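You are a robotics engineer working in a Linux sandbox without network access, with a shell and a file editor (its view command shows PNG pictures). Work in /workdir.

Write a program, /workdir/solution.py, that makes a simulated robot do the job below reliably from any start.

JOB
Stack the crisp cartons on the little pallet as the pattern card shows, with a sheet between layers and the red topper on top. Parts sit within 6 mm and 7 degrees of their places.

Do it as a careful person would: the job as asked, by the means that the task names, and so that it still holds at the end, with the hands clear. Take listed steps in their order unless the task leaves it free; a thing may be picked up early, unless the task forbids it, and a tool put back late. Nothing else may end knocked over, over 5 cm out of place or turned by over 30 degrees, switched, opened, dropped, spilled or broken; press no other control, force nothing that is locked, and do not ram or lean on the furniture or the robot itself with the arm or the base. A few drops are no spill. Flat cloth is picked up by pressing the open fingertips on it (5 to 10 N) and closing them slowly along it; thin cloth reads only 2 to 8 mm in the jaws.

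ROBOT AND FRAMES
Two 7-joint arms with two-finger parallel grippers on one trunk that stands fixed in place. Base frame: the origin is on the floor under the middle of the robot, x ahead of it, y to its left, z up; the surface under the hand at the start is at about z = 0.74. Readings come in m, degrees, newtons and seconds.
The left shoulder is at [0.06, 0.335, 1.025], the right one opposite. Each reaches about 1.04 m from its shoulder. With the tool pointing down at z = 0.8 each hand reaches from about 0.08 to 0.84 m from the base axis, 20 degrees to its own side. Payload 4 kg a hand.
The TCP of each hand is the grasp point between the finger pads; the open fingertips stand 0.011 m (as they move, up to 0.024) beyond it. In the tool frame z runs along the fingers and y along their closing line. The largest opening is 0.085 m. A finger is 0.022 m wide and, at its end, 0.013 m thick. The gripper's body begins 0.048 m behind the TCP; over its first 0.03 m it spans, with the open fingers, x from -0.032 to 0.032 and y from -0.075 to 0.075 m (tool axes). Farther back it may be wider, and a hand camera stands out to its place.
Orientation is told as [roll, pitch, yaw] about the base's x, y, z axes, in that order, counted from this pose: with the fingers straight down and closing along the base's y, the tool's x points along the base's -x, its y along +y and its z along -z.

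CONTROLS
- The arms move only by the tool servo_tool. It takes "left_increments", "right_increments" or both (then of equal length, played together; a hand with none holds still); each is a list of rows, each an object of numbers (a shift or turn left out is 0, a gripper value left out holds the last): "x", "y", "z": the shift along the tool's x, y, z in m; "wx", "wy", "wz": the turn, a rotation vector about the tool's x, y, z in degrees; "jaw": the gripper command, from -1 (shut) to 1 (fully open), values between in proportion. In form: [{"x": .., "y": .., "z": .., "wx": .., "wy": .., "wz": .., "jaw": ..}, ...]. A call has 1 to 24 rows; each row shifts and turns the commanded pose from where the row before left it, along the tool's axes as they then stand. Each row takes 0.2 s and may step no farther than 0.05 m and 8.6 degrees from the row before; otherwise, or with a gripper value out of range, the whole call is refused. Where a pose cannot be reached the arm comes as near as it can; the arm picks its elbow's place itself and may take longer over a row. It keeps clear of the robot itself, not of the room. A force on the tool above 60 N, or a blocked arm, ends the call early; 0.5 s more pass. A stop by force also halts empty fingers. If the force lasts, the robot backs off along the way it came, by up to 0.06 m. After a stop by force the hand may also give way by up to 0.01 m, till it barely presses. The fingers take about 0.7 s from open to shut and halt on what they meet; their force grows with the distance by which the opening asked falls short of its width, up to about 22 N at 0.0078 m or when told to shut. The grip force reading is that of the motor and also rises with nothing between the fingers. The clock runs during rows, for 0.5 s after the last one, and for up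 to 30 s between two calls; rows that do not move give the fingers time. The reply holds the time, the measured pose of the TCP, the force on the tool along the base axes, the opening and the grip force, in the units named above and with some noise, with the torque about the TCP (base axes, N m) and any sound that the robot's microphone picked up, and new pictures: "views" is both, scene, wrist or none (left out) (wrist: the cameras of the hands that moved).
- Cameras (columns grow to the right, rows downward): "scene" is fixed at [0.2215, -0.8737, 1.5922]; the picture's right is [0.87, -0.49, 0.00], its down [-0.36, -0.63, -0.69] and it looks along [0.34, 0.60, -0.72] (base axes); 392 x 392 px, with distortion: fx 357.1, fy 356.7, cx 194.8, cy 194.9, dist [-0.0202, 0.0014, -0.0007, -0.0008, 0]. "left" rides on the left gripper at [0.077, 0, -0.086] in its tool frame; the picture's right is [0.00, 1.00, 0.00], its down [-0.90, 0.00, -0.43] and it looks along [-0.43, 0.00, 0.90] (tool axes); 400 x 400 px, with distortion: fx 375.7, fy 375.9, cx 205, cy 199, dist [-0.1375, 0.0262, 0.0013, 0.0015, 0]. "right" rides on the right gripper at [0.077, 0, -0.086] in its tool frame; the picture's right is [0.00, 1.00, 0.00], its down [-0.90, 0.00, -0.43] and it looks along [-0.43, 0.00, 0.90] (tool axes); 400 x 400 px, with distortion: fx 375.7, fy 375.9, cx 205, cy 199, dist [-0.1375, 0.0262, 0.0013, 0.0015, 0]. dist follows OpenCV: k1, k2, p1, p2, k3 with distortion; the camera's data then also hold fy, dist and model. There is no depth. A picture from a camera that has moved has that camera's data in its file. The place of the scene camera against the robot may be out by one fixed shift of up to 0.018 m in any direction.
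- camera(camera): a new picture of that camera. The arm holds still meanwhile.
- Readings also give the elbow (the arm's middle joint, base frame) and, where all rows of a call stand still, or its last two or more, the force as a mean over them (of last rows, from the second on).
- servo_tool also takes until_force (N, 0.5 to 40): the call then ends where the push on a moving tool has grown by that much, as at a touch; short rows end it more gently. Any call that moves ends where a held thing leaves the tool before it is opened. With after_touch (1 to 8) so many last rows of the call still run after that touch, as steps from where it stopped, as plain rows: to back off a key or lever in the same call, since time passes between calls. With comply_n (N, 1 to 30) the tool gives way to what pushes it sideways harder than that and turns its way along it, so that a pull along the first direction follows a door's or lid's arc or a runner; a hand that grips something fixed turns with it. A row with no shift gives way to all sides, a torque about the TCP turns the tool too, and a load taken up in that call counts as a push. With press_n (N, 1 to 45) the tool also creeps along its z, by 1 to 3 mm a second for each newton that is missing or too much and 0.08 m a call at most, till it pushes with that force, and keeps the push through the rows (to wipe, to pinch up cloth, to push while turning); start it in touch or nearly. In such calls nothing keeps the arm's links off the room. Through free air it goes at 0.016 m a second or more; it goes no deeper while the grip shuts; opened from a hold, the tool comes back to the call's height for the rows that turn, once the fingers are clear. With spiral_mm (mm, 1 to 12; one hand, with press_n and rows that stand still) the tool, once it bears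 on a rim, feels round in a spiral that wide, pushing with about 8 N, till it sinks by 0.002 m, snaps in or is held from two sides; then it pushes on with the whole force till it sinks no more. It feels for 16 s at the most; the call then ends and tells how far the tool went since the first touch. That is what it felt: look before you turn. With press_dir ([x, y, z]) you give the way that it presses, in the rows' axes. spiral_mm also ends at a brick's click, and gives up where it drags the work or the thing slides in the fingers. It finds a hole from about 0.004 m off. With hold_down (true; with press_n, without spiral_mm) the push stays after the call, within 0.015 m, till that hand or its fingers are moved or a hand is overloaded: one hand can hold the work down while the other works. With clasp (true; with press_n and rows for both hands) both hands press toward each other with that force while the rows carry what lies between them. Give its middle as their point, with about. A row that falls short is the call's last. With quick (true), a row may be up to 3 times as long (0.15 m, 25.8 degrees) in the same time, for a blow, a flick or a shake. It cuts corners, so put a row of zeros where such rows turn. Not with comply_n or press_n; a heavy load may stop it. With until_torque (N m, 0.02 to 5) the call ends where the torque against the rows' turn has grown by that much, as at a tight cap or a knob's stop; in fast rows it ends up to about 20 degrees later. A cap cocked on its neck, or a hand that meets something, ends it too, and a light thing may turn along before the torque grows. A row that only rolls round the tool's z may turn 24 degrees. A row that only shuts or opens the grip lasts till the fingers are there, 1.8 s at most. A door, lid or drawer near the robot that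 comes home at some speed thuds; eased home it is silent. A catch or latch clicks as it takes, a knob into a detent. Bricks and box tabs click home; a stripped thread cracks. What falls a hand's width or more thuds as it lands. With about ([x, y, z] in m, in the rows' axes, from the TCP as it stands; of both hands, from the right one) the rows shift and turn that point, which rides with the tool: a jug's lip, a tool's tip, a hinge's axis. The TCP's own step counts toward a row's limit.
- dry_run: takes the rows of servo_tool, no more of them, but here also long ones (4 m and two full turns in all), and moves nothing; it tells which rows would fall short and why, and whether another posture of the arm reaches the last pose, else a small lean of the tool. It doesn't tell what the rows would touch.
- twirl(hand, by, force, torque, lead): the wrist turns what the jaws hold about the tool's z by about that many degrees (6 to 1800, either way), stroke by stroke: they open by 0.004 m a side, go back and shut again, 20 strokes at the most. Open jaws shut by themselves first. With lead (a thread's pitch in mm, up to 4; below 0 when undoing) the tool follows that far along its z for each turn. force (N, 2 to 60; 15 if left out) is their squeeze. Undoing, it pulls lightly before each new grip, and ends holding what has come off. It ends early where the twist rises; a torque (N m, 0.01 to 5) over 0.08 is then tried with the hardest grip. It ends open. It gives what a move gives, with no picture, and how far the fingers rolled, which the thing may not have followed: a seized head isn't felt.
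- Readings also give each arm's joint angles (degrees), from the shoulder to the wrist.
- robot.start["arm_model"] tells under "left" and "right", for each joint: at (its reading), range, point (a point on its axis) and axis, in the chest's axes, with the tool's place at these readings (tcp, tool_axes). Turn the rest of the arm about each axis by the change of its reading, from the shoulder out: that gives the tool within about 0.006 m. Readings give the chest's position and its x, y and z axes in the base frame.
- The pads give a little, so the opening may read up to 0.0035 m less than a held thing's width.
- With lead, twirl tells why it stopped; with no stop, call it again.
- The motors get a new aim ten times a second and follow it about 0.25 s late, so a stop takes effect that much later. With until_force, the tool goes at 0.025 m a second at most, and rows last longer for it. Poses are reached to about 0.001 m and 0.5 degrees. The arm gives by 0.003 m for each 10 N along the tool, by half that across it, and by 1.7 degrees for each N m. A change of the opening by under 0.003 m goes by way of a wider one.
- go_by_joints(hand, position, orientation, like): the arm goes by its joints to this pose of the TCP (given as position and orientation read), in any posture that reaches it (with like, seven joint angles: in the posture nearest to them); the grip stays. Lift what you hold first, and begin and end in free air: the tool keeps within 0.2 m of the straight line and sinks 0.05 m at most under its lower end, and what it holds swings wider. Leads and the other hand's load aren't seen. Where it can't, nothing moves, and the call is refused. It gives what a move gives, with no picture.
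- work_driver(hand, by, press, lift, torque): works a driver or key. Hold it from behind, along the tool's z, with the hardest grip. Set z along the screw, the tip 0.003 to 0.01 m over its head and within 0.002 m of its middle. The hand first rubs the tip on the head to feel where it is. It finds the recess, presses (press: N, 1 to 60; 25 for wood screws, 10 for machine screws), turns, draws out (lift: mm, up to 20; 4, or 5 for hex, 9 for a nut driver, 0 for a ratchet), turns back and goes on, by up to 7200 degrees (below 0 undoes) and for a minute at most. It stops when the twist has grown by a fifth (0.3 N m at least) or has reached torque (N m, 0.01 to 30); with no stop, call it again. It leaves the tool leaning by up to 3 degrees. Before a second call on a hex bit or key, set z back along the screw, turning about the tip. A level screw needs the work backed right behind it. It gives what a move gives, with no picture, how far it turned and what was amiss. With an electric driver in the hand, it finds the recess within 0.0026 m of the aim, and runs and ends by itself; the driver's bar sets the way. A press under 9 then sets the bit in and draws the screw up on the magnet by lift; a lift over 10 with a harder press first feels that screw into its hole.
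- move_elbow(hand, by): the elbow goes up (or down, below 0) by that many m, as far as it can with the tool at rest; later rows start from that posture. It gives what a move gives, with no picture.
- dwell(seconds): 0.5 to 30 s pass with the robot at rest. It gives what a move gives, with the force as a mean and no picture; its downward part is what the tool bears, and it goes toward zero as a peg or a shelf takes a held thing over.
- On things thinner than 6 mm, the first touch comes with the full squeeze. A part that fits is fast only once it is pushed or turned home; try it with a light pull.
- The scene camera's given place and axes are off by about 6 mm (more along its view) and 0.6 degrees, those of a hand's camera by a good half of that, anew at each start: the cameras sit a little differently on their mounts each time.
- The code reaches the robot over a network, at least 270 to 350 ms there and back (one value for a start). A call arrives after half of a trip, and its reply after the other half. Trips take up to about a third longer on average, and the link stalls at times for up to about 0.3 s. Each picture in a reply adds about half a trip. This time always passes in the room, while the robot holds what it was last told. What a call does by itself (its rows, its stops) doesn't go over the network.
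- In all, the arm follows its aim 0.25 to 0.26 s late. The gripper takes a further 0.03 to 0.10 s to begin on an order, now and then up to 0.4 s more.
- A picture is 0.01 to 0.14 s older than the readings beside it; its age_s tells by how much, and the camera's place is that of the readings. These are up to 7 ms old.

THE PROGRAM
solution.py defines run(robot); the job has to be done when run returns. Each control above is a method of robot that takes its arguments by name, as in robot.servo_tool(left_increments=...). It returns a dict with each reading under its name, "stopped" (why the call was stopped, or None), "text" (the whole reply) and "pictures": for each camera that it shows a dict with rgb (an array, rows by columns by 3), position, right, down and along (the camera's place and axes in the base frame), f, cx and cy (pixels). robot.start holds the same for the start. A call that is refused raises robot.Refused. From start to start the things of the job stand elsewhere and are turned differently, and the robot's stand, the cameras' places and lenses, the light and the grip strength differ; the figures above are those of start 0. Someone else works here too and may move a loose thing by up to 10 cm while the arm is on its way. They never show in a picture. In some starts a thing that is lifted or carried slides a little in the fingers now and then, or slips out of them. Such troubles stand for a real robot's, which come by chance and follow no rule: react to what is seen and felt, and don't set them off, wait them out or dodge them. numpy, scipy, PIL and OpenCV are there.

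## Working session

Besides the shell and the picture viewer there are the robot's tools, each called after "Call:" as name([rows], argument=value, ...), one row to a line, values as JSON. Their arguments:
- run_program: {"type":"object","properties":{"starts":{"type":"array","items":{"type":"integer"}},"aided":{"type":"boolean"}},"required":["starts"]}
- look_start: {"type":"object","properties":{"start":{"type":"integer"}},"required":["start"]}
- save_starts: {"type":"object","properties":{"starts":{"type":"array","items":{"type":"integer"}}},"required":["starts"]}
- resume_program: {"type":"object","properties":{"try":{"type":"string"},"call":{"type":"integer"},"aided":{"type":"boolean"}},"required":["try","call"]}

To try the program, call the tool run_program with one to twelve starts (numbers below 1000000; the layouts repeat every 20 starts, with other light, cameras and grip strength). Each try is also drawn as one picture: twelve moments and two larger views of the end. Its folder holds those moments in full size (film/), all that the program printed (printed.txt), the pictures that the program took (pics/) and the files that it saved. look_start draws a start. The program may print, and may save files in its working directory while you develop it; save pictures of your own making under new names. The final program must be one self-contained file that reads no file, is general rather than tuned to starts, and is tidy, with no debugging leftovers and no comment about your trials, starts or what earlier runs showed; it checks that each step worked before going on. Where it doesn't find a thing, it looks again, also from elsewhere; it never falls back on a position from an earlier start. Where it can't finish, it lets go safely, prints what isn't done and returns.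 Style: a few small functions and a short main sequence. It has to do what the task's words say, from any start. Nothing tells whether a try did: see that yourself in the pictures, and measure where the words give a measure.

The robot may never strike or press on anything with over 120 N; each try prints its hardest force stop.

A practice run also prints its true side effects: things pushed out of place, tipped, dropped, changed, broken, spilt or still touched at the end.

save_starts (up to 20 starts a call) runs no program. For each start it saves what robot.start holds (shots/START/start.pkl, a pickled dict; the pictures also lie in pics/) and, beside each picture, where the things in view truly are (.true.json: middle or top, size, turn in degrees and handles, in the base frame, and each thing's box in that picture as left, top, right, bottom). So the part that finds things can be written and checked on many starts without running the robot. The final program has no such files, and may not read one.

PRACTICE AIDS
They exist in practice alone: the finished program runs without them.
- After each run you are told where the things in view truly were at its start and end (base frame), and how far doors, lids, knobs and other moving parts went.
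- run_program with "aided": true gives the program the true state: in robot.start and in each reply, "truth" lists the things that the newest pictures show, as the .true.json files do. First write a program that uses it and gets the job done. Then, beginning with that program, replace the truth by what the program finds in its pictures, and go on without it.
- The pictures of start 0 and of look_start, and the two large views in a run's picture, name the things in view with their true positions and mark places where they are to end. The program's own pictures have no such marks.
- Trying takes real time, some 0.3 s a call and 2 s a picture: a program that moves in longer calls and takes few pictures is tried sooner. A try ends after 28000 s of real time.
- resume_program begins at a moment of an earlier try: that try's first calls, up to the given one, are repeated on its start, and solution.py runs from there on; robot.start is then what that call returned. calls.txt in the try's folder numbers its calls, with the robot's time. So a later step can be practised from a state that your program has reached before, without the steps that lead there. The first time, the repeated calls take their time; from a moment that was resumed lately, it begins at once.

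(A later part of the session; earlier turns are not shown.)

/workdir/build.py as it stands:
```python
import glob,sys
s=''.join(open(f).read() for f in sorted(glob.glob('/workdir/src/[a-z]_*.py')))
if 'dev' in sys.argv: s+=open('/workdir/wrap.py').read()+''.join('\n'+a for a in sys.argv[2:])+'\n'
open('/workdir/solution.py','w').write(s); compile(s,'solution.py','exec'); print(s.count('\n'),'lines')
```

Call:
run_program(starts=[2044,2009,2041,2047,2058,2031,2092,2010,2013,2016,2017,2019], aided=true)

```text
start 2044: the program ran to its end; ended at 1076 s after 511 calls; force stops 0; side effects: none; picture: runs/027_start2044/film.png
truly, at the start (base frame, m): orange crisp carton middle [0.299, 0.028, 0.773], turned -89.0 degrees; orange crisp carton middle [0.378, -0.357, 0.773], turned -78.0 degrees; orange crisp carton middle [0.454, 0.161, 0.773], turned -73.0 degrees; orange crisp carton middle [0.564, 0.024, 0.773], turned -82.0 degrees; tier sheet middle [0.515, -0.18, 0.825], turned -90.0 degrees; green crisp carton middle [0.279, 0.202, 0.773], turned -88.0 degrees; green crisp carton middle [0.48, 0.017, 0.773], turned -92.0 degrees; green crisp carton middle [0.286, -0.504, 0.773], turned -102.0 degrees; green crisp carton middle [0.567, 0.205, 0.773], turned -74.0 degrees; tier sheet middle [0.575, -0.14, 0.825], turned -90.0 degrees; blue crisp carton middle [0.385, 0.014, 0.773], turned -85.0 degrees; blue crisp carton middle [0.282, -0.352, 0.773], turned -72.0 degrees; blue crisp carton middle [0.366, 0.206, 0.773], turned -81.0 degrees; blue crisp carton middle [0.378, -0.485, 0.773], turned -88.0 degrees; display topper middle [0.529, -0.465, 0.775], turned -95.0 degrees; display pallet middle [0.37, -0.16, 0.756], turned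 -90.0 degrees
truly, at the end (base frame, m): orange crisp carton middle [0.316, -0.187, 0.805], turned -90.0 degrees; orange crisp carton middle [0.343, -0.105, 0.805], turned 0.0 degrees; orange crisp carton middle [0.426, -0.132, 0.805], turned -90.0 degrees; orange crisp carton middle [0.399, -0.215, 0.805], turned -180.0 degrees; tier sheet middle [0.371, -0.161, 0.839], turned -180.0 degrees; green crisp carton middle [0.398, -0.105, 0.874], turned -180.0 degrees; green crisp carton middle [0.425, -0.188, 0.874], turned -90.0 degrees; green crisp carton middle [0.342, -0.214, 0.874], turned 0.0 degrees; green crisp carton middle [0.315, -0.132, 0.874], turned -90.0 degrees; tier sheet middle [0.371, -0.161, 0.908], turned -180.0 degrees; blue crisp carton middle [0.343, -0.105, 0.943], turned 180.0 degrees; blue crisp carton middle [0.398, -0.215, 0.943], turned -180.0 degrees; blue crisp carton middle [0.315, -0.188, 0.943], turned 90.0 degrees; display topper middle [0.371, -0.159, 0.993], turned 90.0 degrees; leaflet middle [0.76, -0.455, 0.873], turned -89.0 degrees
[510 1070s] The stack is complete.
[511 1076s] end, real 1466

start 2009: the program ran to its end; ended at 1171 s after 544 calls; force stops 0; side effects: none; picture: runs/027_start2009/film.png
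truly, at the start (base frame, m): orange crisp carton middle [0.342, 0.074, 0.773], turned -97.0 degrees; orange crisp carton middle [0.415, -0.287, 0.773], turned -90.0 degrees; orange crisp carton middle [0.494, 0.258, 0.773], turned -94.0 degrees; orange crisp carton middle [0.631, 0.091, 0.773], turned -79.0 degrees; tier sheet middle [0.565, -0.13, 0.825], turned -90.0 degrees; green crisp carton middle [0.348, 0.256, 0.773], turned -87.0 degrees; green crisp carton middle [0.5, 0.099, 0.773], turned -93.0 degrees; green crisp carton middle [0.323, -0.487, 0.773], turned -102.0 degrees; green crisp carton middle [0.604, 0.266, 0.773], turned -14.0 degrees; tier sheet middle [0.625, -0.09, 0.825], turned -90.0 degrees; blue crisp carton middle [0.423, 0.08, 0.773], turned -89.0 degrees; blue crisp carton middle [0.318, -0.289, 0.773], turned -96.0 degrees; blue crisp carton middle [0.423, 0.22, 0.773], turned -90.0 degrees; blue crisp carton middle [0.425, -0.473, 0.773], turned -85.0 degrees; display topper middle [0.583, -0.371, 0.775], turned 19.0 degrees; display pallet middle [0.42, -0.11, 0.756], turned -90.0 degrees
truly, at the end (base frame, m): orange crisp carton middle [0.447, -0.164, 0.805], turned -180.0 degrees; orange crisp carton middle [0.365, -0.138, 0.805], turned -90.0 degrees; orange crisp carton middle [0.393, -0.056, 0.805], turned -179.0 degrees; tier sheet middle [0.419, -0.111, 0.839], turned -180.0 degrees; green crisp carton middle [0.364, -0.082, 0.874], turned -90.0 degrees; green crisp carton middle [0.475, -0.137, 0.874], turned 90.0 degrees; green crisp carton middle [0.393, -0.165, 0.874], turned 0.0 degrees; tier sheet middle [0.421, -0.111, 0.908], turned -180.0 degrees; blue crisp carton middle [0.474, -0.082, 0.943], turned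 -90.0 degrees; blue crisp carton middle [0.447, -0.165, 0.943], turned 0.0 degrees; blue crisp carton middle [0.392, -0.055, 0.943], turned 0.0 degrees; blue crisp carton middle [0.364, -0.138, 0.943], turned 90.0 degrees; display topper middle [0.42, -0.108, 0.993], turned 90.0 degrees
[47 176s] Looking again: the orange part isn't where it was
[543 1166s] The stack is complete.
[544 1171s] end, real 1549

start 2041: the program ran to its end; ended at 1227 s after 561 calls; force stops 0; side effects: none; picture: runs/027_start2041/film.png
truly, at the start (base frame, m): orange crisp carton middle [0.287, 0.019, 0.773], turned -98.0 degrees; orange crisp carton middle [0.362, -0.362, 0.773], turned -89.0 degrees; orange crisp carton middle [0.443, 0.213, 0.773], turned -86.0 degrees; orange crisp carton middle [0.534, 0.036, 0.773], turned -87.0 degrees; tier sheet middle [0.515, -0.18, 0.825], turned -90.0 degrees; green crisp carton middle [0.275, 0.214, 0.773], turned -103.0 degrees; green crisp carton middle [0.45, 0.085, 0.773], turned -88.0 degrees; green crisp carton middle [0.291, -0.534, 0.773], turned -77.0 degrees; green crisp carton middle [0.526, 0.203, 0.773], turned -99.0 degrees; tier sheet middle [0.575, -0.14, 0.825], turned -90.0 degrees; blue crisp carton middle [0.364, 0.045, 0.773], turned -89.0 degrees; blue crisp carton middle [0.284, -0.358, 0.773], turned -101.0 degrees; blue crisp carton middle [0.366, 0.182, 0.773], turned -84.0 degrees; blue crisp carton middle [0.384, -0.534, 0.773], turned -95.0 degrees; display topper middle [0.548, -0.434, 0.775], turned -99.0 degrees; display pallet middle [0.37, -0.16, 0.756], turned -90.0 degrees
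truly, at the end (base frame, m): orange crisp carton middle [0.316, -0.187, 0.805], turned 90.0 degrees; orange crisp carton middle [0.341, -0.105, 0.805], turned 0.0 degrees; orange crisp carton middle [0.425, -0.131, 0.805], turned -90.0 degrees; tier sheet middle [0.369, -0.16, 0.839], turned 180.0 degrees; green crisp carton middle [0.343, -0.215, 0.874], turned -180.0 degrees; green crisp carton middle [0.425, -0.186, 0.874], turned -90.0 degrees; green crisp carton middle [0.398, -0.105, 0.874], turned 0.0 degrees; green crisp carton middle [0.316, -0.132, 0.874], turned -90.0 degrees; tier sheet middle [0.37, -0.161, 0.908], turned 180.0 degrees; blue crisp carton middle [0.342, -0.106, 0.943], turned -180.0 degrees; blue crisp carton middle [0.425, -0.132, 0.943], turned -90.0 degrees; blue crisp carton middle [0.315, -0.187, 0.943], turned 90.0 degrees; display topper middle [0.37, -0.16, 0.993], turned 90.0 degrees
[210 503s] Looking again: the green part isn't where it was
[560 1221s] The stack is complete.
[561 1226s] end, real 1624

start 2047: the program ran to its end; ended at 1137 s after 513 calls; force stops 0; side effects: none; picture: runs/027_start2047/film.png
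truly, at the start (base frame, m): orange crisp carton middle [0.327, -0.024, 0.773], turned -95.0 degrees; orange crisp carton middle [0.416, -0.395, 0.773], turned -96.0 degrees; orange crisp carton middle [0.513, 0.126, 0.773], turned -79.0 degrees; orange crisp carton middle [0.622, -0.008, 0.773], turned -85.0 degrees; tier sheet middle [0.565, -0.23, 0.825], turned -90.0 degrees; green crisp carton middle [0.327, 0.106, 0.773], turned -137.0 degrees; green crisp carton middle [0.523, -0.011, 0.773], turned 112.0 degrees; green crisp carton middle [0.349, -0.551, 0.773], turned -95.0 degrees; green crisp carton middle [0.622, 0.158, 0.773], turned -67.0 degrees; tier sheet middle [0.625, -0.19, 0.825], turned -90.0 degrees; blue crisp carton middle [0.424, -0.023, 0.773], turned -96.0 degrees; blue crisp carton middle [0.33, -0.4, 0.773], turned -80.0 degrees; blue crisp carton middle [0.427, 0.136, 0.773], turned -93.0 degrees; blue crisp carton middle [0.432, -0.522, 0.773], turned -84.0 degrees; display topper middle [0.578, -0.489, 0.775], turned -82.0 degrees; display pallet middle [0.42, -0.21, 0.756], turned -90.0 degrees
truly, at the end (base frame, m): orange crisp carton middle [0.474, -0.182, 0.805], turned -90.0 degrees; orange crisp carton middle [0.365, -0.237, 0.805], turned 90.0 degrees; orange crisp carton middle [0.393, -0.155, 0.805], turned 0.0 degrees; orange crisp carton middle [0.447, -0.265, 0.805], turned 180.0 degrees; tier sheet middle [0.42, -0.211, 0.839], turned -180.0 degrees; green crisp carton middle [0.474, -0.237, 0.874], turned -90.0 degrees; green crisp carton middle [0.447, -0.154, 0.874], turned 0.0 degrees; green crisp carton middle [0.393, -0.265, 0.874], turned 0.0 degrees; green crisp carton middle [0.364, -0.183, 0.874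], turned -90.0 degrees; tier sheet middle [0.419, -0.211, 0.908], turned 180.0 degrees; blue crisp carton middle [0.474, -0.181, 0.943], turned -90.0 degrees; blue crisp carton middle [0.393, -0.155, 0.943], turned 0.0 degrees; blue crisp carton middle [0.365, -0.238, 0.943], turned -90.0 degrees; display topper middle [0.418, -0.207, 0.993], turned 90.0 degrees
[417 921s] Looking again: the blue part isn't where it was
[512 1132s] The stack is complete.
[513 1137s] end, real 1558

start 2058: the program ran to its end; ended at 1163 s after 533 calls; force stops 0; side effects: none; picture: runs/027_start2058/film.png
truly, at the start (base frame, m): orange crisp carton middle [0.397, 0.039, 0.773], turned -92.0 degrees; orange crisp carton middle [0.485, -0.346, 0.773], turned -94.0 degrees; orange crisp carton middle [0.556, 0.196, 0.773], turned -93.0 degrees; orange crisp carton middle [0.667, 0.032, 0.773], turned -88.0 degrees; tier sheet middle [0.615, -0.18, 0.825], turned -90.0 degrees; green crisp carton middle [0.375, 0.213, 0.773], turned -96.0 degrees; green crisp carton middle [0.57, 0.017, 0.773], turned -109.0 degrees; green crisp carton middle [0.403, -0.539, 0.773], turned -95.0 degrees; green crisp carton middle [0.629, 0.155, 0.773], turned -94.0 degrees; tier sheet middle [0.675, -0.14, 0.825], turned -90.0 degrees; blue crisp carton middle [0.475, 0.018, 0.773], turned -96.0 degrees; blue crisp carton middle [0.396, -0.326, 0.773], turned -70.0 degrees; blue crisp carton middle [0.459, 0.196, 0.773], turned -102.0 degrees; blue crisp carton middle [0.486, -0.477, 0.773], turned -90.0 degrees; display topper middle [0.62, -0.407, 0.775], turned -87.0 degrees; display pallet middle [0.47, -0.16, 0.756], turned -90.0 degrees
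truly, at the end (base frame, m): orange crisp carton middle [0.525, -0.131, 0.805], turned -90.0 degrees; orange crisp carton middle [0.415, -0.188, 0.805], turned -90.0 degrees; orange crisp carton middle [0.441, -0.105, 0.805], turned -180.0 degrees; green crisp carton middle [0.442, -0.214, 0.874], turned -180.0 degrees; green crisp carton middle [0.497, -0.105, 0.874], turned 180.0 degrees; green crisp carton middle [0.414, -0.132, 0.874], turned -90.0 degrees; tier sheet middle [0.468, -0.16, 0.908], turned -180.0 degrees; blue crisp carton middle [0.416, -0.187, 0.943], turned -90.0 degrees; blue crisp carton middle [0.497, -0.214, 0.943], turned 0.0 degrees; blue crisp carton middle [0.442, -0.104, 0.943], turned 0.0 degrees; blue crisp carton middle [0.524, -0.132, 0.943], turned 90.0 degrees; display topper middle [0.469, -0.16, 0.993], turned 90.0 degrees
[229 530s] Looking again: the green part isn't where it was
[532 1158s] The stack is complete.
[533 1163s] end, real 1542

start 2031: the program ran to its end; ended at 1072 s after 488 calls; force stops 0; side effects: none; picture: runs/027_start2031/film.png
truly, at the start (base frame, m): orange crisp carton middle [0.386, 0.014, 0.773], turned -108.0 degrees; orange crisp carton middle [0.472, -0.353, 0.773], turned -106.0 degrees; orange crisp carton middle [0.558, 0.177, 0.773], turned -84.0 degrees; orange crisp carton middle [0.644, 0.023, 0.773], turned -101.0 degrees; tier sheet middle [0.615, -0.18, 0.825], turned -90.0 degrees; green crisp carton middle [0.384, 0.16, 0.773], turned -86.0 degrees; green crisp carton middle [0.563, 0.037, 0.773], turned -96.0 degrees; green crisp carton middle [0.4, -0.543, 0.773], turned -94.0 degrees; green crisp carton middle [0.674, 0.157, 0.773], turned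 -88.0 degrees; tier sheet middle [0.675, -0.14, 0.825], turned -90.0 degrees; blue crisp carton middle [0.476, 0.018, 0.773], turned -98.0 degrees; blue crisp carton middle [0.379, -0.334, 0.773], turned -93.0 degrees; blue crisp carton middle [0.477, 0.189, 0.773], turned -79.0 degrees; blue crisp carton middle [0.477, -0.536, 0.773], turned -91.0 degrees; display topper middle [0.627, -0.396, 0.775], turned -85.0 degrees; display pallet middle [0.47, -0.16, 0.756], turned -90.0 degrees
truly, at the end (base frame, m): orange crisp carton middle [0.497, -0.215, 0.805], turned 180.0 degrees; orange crisp carton middle [0.415, -0.187, 0.805], turned -90.0 degrees; orange crisp carton middle [0.442, -0.106, 0.805], turned 0.0 degrees; green crisp carton middle [0.526, -0.188, 0.874], turned -90.0 degrees; green crisp carton middle [0.443, -0.215, 0.874], turned -180.0 degrees; green crisp carton middle [0.415, -0.133, 0.874], turned -90.0 degrees; tier sheet middle [0.469, -0.161, 0.908], turned -180.0 degrees; blue crisp carton middle [0.416, -0.187, 0.943], turned -90.0 degrees; blue crisp carton middle [0.497, -0.215, 0.943], turned 0.0 degrees; blue crisp carton middle [0.442, -0.106, 0.943], turned 0.0 degrees; blue crisp carton middle [0.525, -0.133, 0.943], turned 90.0 degrees; display topper middle [0.471, -0.16, 0.993], turned 90.0 degrees; blue taster pack middle [0.47, 0.88, 0.756], turned 1.0 degrees
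[487 1067s] The stack is complete.
[488 1072s] end, real 1474

start 2092: the program ran to its end; ended at 1167 s after 528 calls; force stops 0; side effects: none; picture: runs/027_start2092/film.png
truly, at the start (base frame, m): orange crisp carton middle [0.282, 0.028, 0.773], turned -72.0 degrees; orange crisp carton middle [0.378, -0.361, 0.773], turned -83.0 degrees; orange crisp carton middle [0.44, 0.19, 0.773], turned -91.0 degrees; orange crisp carton middle [0.577, 0.043, 0.773], turned 20.0 degrees; tier sheet middle [0.515, -0.18, 0.825], turned -90.0 degrees; green crisp carton middle [0.27, 0.171, 0.773], turned -85.0 degrees; green crisp carton middle [0.462, 0.005, 0.773], turned -72.0 degrees; green crisp carton middle [0.29, -0.506, 0.773], turned -75.0 degrees; green crisp carton middle [0.567, 0.148, 0.773], turned 7.0 degrees; tier sheet middle [0.575, -0.14, 0.825], turned -90.0 degrees; blue crisp carton middle [0.371, 0.035, 0.773], turned -83.0 degrees; blue crisp carton middle [0.274, -0.361, 0.773], turned -100.0 degrees; blue crisp carton middle [0.36, 0.202, 0.773], turned -101.0 degrees; blue crisp carton middle [0.378, -0.495, 0.773], turned -93.0 degrees; display topper middle [0.543, -0.412, 0.775], turned -122.0 degrees; display pallet middle [0.37, -0.16, 0.756], turned -90.0 degrees
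truly, at the end (base frame, m): orange crisp carton middle [0.343, -0.105, 0.805], turned -180.0 degrees; orange crisp carton middle [0.398, -0.214, 0.805], turned 0.0 degrees; orange crisp carton middle [0.316, -0.187, 0.805], turned -90.0 degrees; green crisp carton middle [0.342, -0.215, 0.874], turned -180.0 degrees; green crisp carton middle [0.315, -0.132, 0.874], turned -91.0 degrees; green crisp carton middle [0.426, -0.187, 0.874], turned 90.0 degrees; green crisp carton middle [0.397, -0.105, 0.874], turned 0.0 degrees; tier sheet middle [0.37, -0.161, 0.908], turned -180.0 degrees; blue crisp carton middle [0.341, -0.105, 0.943], turned -180.0 degrees; blue crisp carton middle [0.426, -0.133, 0.943], turned -90.0 degrees; blue crisp carton middle [0.396, -0.215, 0.943], turned 180.0 degrees; blue crisp carton middle [0.315, -0.187, 0.943], turned 90.0 degrees; display topper middle [0.37, -0.159, 0.993], turned -90.0 degrees; leaflet middle [0.787, -0.557, 0.873], turned -90.0 degrees
[286 646s]   !! left stopped in row 9 (left hand): the held thing left the tool; the commanded pose is now the measured one None [0.5286, 0.0843, 0.91
[286 646s] Looking again: the green part left the fingers
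[527 1161s] The stack is complete.
[528 1167s] end, real 1551

start 2010: the program ran to its end; ended at 1199 s after 543 calls; force stops 0; side effects: none; picture: runs/027_start2010/film.png
truly, at the start (base frame, m): orange crisp carton middle [0.313, 0.043, 0.773], turned -93.0 degrees; orange crisp carton middle [0.415, -0.355, 0.773], turned -99.0 degrees; orange crisp carton middle [0.501, 0.174, 0.773], turned -91.0 degrees; orange crisp carton middle [0.618, 0.037, 0.773], turned -115.0 degrees; tier sheet middle [0.565, -0.18, 0.825], turned -90.0 degrees; green crisp carton middle [0.334, 0.2, 0.773], turned -74.0 degrees; green crisp carton middle [0.507, 0.026, 0.773], turned -82.0 degrees; green crisp carton middle [0.312, -0.51, 0.773], turned -90.0 degrees; green crisp carton middle [0.606, 0.183, 0.773], turned 79.0 degrees; tier sheet middle [0.625, -0.14, 0.825], turned -90.0 degrees; blue crisp carton middle [0.413, 0.027, 0.773], turned -88.0 degrees; blue crisp carton middle [0.321, -0.39, 0.773], turned -91.0 degrees; blue crisp carton middle [0.419, 0.164, 0.773], turned -94.0 degrees; blue crisp carton middle [0.428, -0.508, 0.773], turned -89.0 degrees; display topper middle [0.58, -0.433, 0.775], turned -89.0 degrees; display pallet middle [0.42, -0.16, 0.756], turned -90.0 degrees
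truly, at the end (base frame, m): orange crisp carton middle [0.392, -0.105, 0.805], turned 180.0 degrees; orange crisp carton middle [0.449, -0.214, 0.805], turned 0.0 degrees; orange crisp carton middle [0.365, -0.186, 0.805], turned -90.0 degrees; orange crisp carton middle [0.475, -0.132, 0.805], turned -90.0 degrees; tier sheet middle [0.419, -0.159, 0.839], turned 180.0 degrees; green crisp carton middle [0.391, -0.214, 0.874], turned 180.0 degrees; green crisp carton middle [0.365, -0.133, 0.874], turned -90.0 degrees; green crisp carton middle [0.474, -0.186, 0.874], turned 90.0 degrees; green crisp carton middle [0.449, -0.105, 0.874], turned -180.0 degrees; tier sheet middle [0.419, -0.159, 0.908], turned -180.0 degrees; blue crisp carton middle [0.475, -0.132, 0.943], turned -90.0 degrees; blue crisp carton middle [0.365, -0.187, 0.943], turned 90.0 degrees; blue crisp carton middle [0.392, -0.105, 0.943], turned -180.0 degrees; blue crisp carton middle [0.449, -0.214, 0.943], turned 0.0 degrees; display topper middle [0.42, -0.159, 0.993], turned 90.0 degrees; blue taster pack middle [0.42, 0.88, 0.756], turned 1.0 degrees
[137 349s] Looking again: the orange part isn't where it was
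[542 1193s] The stack is complete.
[543 1198s] end, real 1574

start 2013: the program ran to its end; ended at 1092 s after 513 calls; force stops 0; side effects: none; picture: runs/027_start2013/film.png
truly, at the start (base frame, m): orange crisp carton middle [0.381, 0.097, 0.773], turned -97.0 degrees; orange crisp carton middle [0.471, -0.283, 0.773], turned -89.0 degrees; orange crisp carton middle [0.563, 0.217, 0.773], turned -94.0 degrees; orange crisp carton middle [0.629, 0.077, 0.773], turned -93.0 degrees; tier sheet middle [0.615, -0.13, 0.825], turned -90.0 degrees; green crisp carton middle [0.373, 0.256, 0.773], turned -84.0 degrees; green crisp carton middle [0.552, 0.069, 0.773], turned -89.0 degrees; green crisp carton middle [0.387, -0.392, 0.773], turned -93.0 degrees; green crisp carton middle [0.655, 0.209, 0.773], turned -93.0 degrees; tier sheet middle [0.675, -0.09, 0.825], turned -90.0 degrees; blue crisp carton middle [0.472, 0.098, 0.773], turned -82.0 degrees; blue crisp carton middle [0.374, -0.295, 0.773], turned -176.0 degrees; blue crisp carton middle [0.472, 0.253, 0.773], turned -88.0 degrees; blue crisp carton middle [0.483, -0.434, 0.773], turned -90.0 degrees; display topper middle [0.618, -0.343, 0.775], turned -88.0 degrees; display pallet middle [0.47, -0.11, 0.756], turned -90.0 degrees
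truly, at the end (base frame, m): orange crisp carton middle [0.443, -0.055, 0.805], turned -180.0 degrees; orange crisp carton middle [0.414, -0.137, 0.805], turned -90.0 degrees; green crisp carton middle [0.442, -0.164, 0.874], turned 179.0 degrees; green crisp carton middle [0.415, -0.082, 0.874], turned -90.0 degrees; tier sheet middle [0.471, -0.109, 0.908], turned -180.0 degrees; blue crisp carton middle [0.496, -0.165, 0.943], turned 180.0 degrees; blue crisp carton middle [0.415, -0.137, 0.943], turned -90.0 degrees; blue crisp carton middle [0.442, -0.055, 0.943], turned 0.0 degrees; blue crisp carton middle [0.524, -0.083, 0.943], turned 90.0 degrees; display topper middle [0.47, -0.109, 0.993], turned 90.0 degrees
[512 1087s] The stack is complete.
[513 1092s] end, real 1501

start 2016: the program ran to its end; ended at 1087 s after 500 calls; force stops 0; side effects: none; picture: runs/027_start2016/film.png
truly, at the start (base frame, m): orange crisp carton middle [0.377, 0.032, 0.773], turned -90.0 degrees; orange crisp carton middle [0.475, -0.351, 0.773], turned -83.0 degrees; orange crisp carton middle [0.554, 0.184, 0.773], turned -92.0 degrees; orange crisp carton middle [0.662, 0.047, 0.773], turned -153.0 degrees; tier sheet middle [0.615, -0.18, 0.825], turned -90.0 degrees; green crisp carton middle [0.394, 0.216, 0.773], turned 85.0 degrees; green crisp carton middle [0.554, 0.059, 0.773], turned -84.0 degrees; green crisp carton middle [0.386, -0.537, 0.773], turned -65.0 degrees; green crisp carton middle [0.671, 0.194, 0.773], turned -73.0 degrees; tier sheet middle [0.675, -0.14, 0.825], turned -90.0 degrees; blue crisp carton middle [0.444, 0.032, 0.773], turned -91.0 degrees; blue crisp carton middle [0.389, -0.385, 0.773],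 turned -86.0 degrees; blue crisp carton middle [0.475, 0.209, 0.773], turned -99.0 degrees; blue crisp carton middle [0.482, -0.518, 0.773], turned -86.0 degrees; display topper middle [0.628, -0.446, 0.775], turned -88.0 degrees; display pallet middle [0.47, -0.16, 0.756], turned -90.0 degrees
truly, at the end (base frame, m): orange crisp carton middle [0.442, -0.106, 0.805], turned 0.0 degrees; orange crisp carton middle [0.415, -0.188, 0.805], turned 90.0 degrees; green crisp carton middle [0.444, -0.213, 0.874], turned 0.0 degrees; green crisp carton middle [0.415, -0.133, 0.874], turned -90.0 degrees; tier sheet middle [0.472, -0.159, 0.908], turned 180.0 degrees; blue crisp carton middle [0.525, -0.133, 0.943], turned -90.0 degrees; blue crisp carton middle [0.415, -0.189, 0.943], turned 90.0 degrees; blue crisp carton middle [0.442, -0.105, 0.943], turned 0.0 degrees; display topper middle [0.469, -0.161, 0.993], turned 90.0 degrees
[499 1082s] The stack is complete.
[500 1087s] end, real 1491

start 2017: the program ran to its end; ended at 1072 s after 493 calls; force stops 0; side effects: none; picture: runs/027_start2017/film.png
truly, at the start (base frame, m): orange crisp carton middle [0.268, 0.032, 0.773], turned -96.0 degrees; orange crisp carton middle [0.382, -0.341, 0.773], turned -101.0 degrees; orange crisp carton middle [0.452, 0.191, 0.773], turned -97.0 degrees; orange crisp carton middle [0.551, 0.017, 0.773], turned 134.0 degrees; tier sheet middle [0.515, -0.18, 0.825], turned -90.0 degrees; green crisp carton middle [0.292, 0.161, 0.773], turned -77.0 degrees; green crisp carton middle [0.45, 0.02, 0.773], turned -86.0 degrees; green crisp carton middle [0.291, -0.5, 0.773], turned -96.0 degrees; green crisp carton middle [0.55, 0.144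, 0.773], turned -86.0 degrees; tier sheet middle [0.575, -0.14, 0.825], turned -90.0 degrees; blue crisp carton middle [0.345, 0.03, 0.773], turned -93.0 degrees; blue crisp carton middle [0.301, -0.36, 0.773], turned -89.0 degrees; blue crisp carton middle [0.378, 0.172, 0.773], turned -90.0 degrees; blue crisp carton middle [0.377, -0.5, 0.773], turned -83.0 degrees; display topper middle [0.537, -0.397, 0.775], turned -93.0 degrees; display pallet middle [0.37, -0.16, 0.756], turned -90.0 degrees
truly, at the end (base frame, m): orange crisp carton middle [0.342, -0.104, 0.805], turned -180.0 degrees; orange crisp carton middle [0.315, -0.186, 0.805], turned -90.0 degrees; orange crisp carton middle [0.423, -0.133, 0.805], turned 90.0 degrees; tier sheet middle [0.367, -0.162, 0.839], turned 180.0 degrees; green crisp carton middle [0.395, -0.105, 0.874], turned 180.0 degrees; green crisp carton middle [0.425, -0.187, 0.874], turned -90.0 degrees; green crisp carton middle [0.342, -0.215, 0.874], turned 0.0 degrees; green crisp carton middle [0.315, -0.132, 0.874], turned -90.0 degrees; tier sheet middle [0.369, -0.161, 0.908], turned 180.0 degrees; blue crisp carton middle [0.343, -0.104, 0.943], turned 180.0 degrees; blue crisp carton middle [0.425, -0.132, 0.943], turned 90.0 degrees; blue crisp carton middle [0.397, -0.214, 0.943], turned -180.0 degrees; blue crisp carton middle [0.314, -0.187, 0.943], turned 90.0 degrees; display topper middle [0.369, -0.16, 0.993], turned 90.0 degrees
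[492 1067s] The stack is complete.
[493 1072s] end, real 1484

start 2019: the program ran to its end; ended at 1137 s after 516 calls; force stops 0; side effects: none; picture: runs/027_start2019/film.png
truly, at the start (base frame, m): orange crisp carton middle [0.334, -0.068, 0.773], turned -59.0 degrees; orange crisp carton middle [0.416, -0.459, 0.773], turned -88.0 degrees; orange crisp carton middle [0.506, 0.067, 0.773], turned -111.0 degrees; orange crisp carton middle [0.611, -0.066, 0.773], turned -95.0 degrees; tier sheet middle [0.565, -0.28, 0.825], turned -90.0 degrees; green crisp carton middle [0.332, 0.075, 0.773], turned -92.0 degrees; green crisp carton middle [0.511, -0.068, 0.773], turned -102.0 degrees; green crisp carton middle [0.35, -0.609, 0.773], turned -96.0 degrees; green crisp carton middle [0.618, 0.071, 0.773], turned -92.0 degrees; tier sheet middle [0.625, -0.24, 0.825], turned -90.0 degrees; blue crisp carton middle [0.423, -0.07, 0.773], turned -89.0 degrees; blue crisp carton middle [0.317, -0.446, 0.773], turned -91.0 degrees; blue crisp carton middle [0.416, 0.12, 0.773], turned -91.0 degrees; blue crisp carton middle [0.432, -0.607, 0.773], turned -82.0 degrees; display topper middle [0.606, -0.544, 0.775], turned -92.0 degrees; display pallet middle [0.42, -0.26, 0.756], turned -90.0 degrees
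truly, at the end (base frame, m): orange crisp carton middle [0.364, -0.288, 0.805], turned 90.0 degrees; orange crisp carton middle [0.393, -0.206, 0.805], turned 180.0 degrees; tier sheet middle [0.422, -0.261, 0.839], turned -180.0 degrees; green crisp carton middle [0.476, -0.287, 0.874], turned -90.0 degrees; green crisp carton middle [0.392, -0.315, 0.874], turned -180.0 degrees; green crisp carton middle [0.365, -0.234, 0.874], turned -90.0 degrees; blue crisp carton middle [0.392, -0.205, 0.943], turned -180.0 degrees; blue crisp carton middle [0.447, -0.315, 0.943], turned -180.0 degrees; blue crisp carton middle [0.365, -0.289, 0.943], turned 90.0 degrees; display topper middle [0.419, -0.262, 0.993], turned 90.0 degrees
[46 174s] Looking again: the orange part isn't where it was
[515 1132s] The stack is complete.
[516 1136s] end, real 1564
```

```bash
cd /workdir && python3 build.py && grep -c "truth" solution.py
```

```text
1494 lines
0
```

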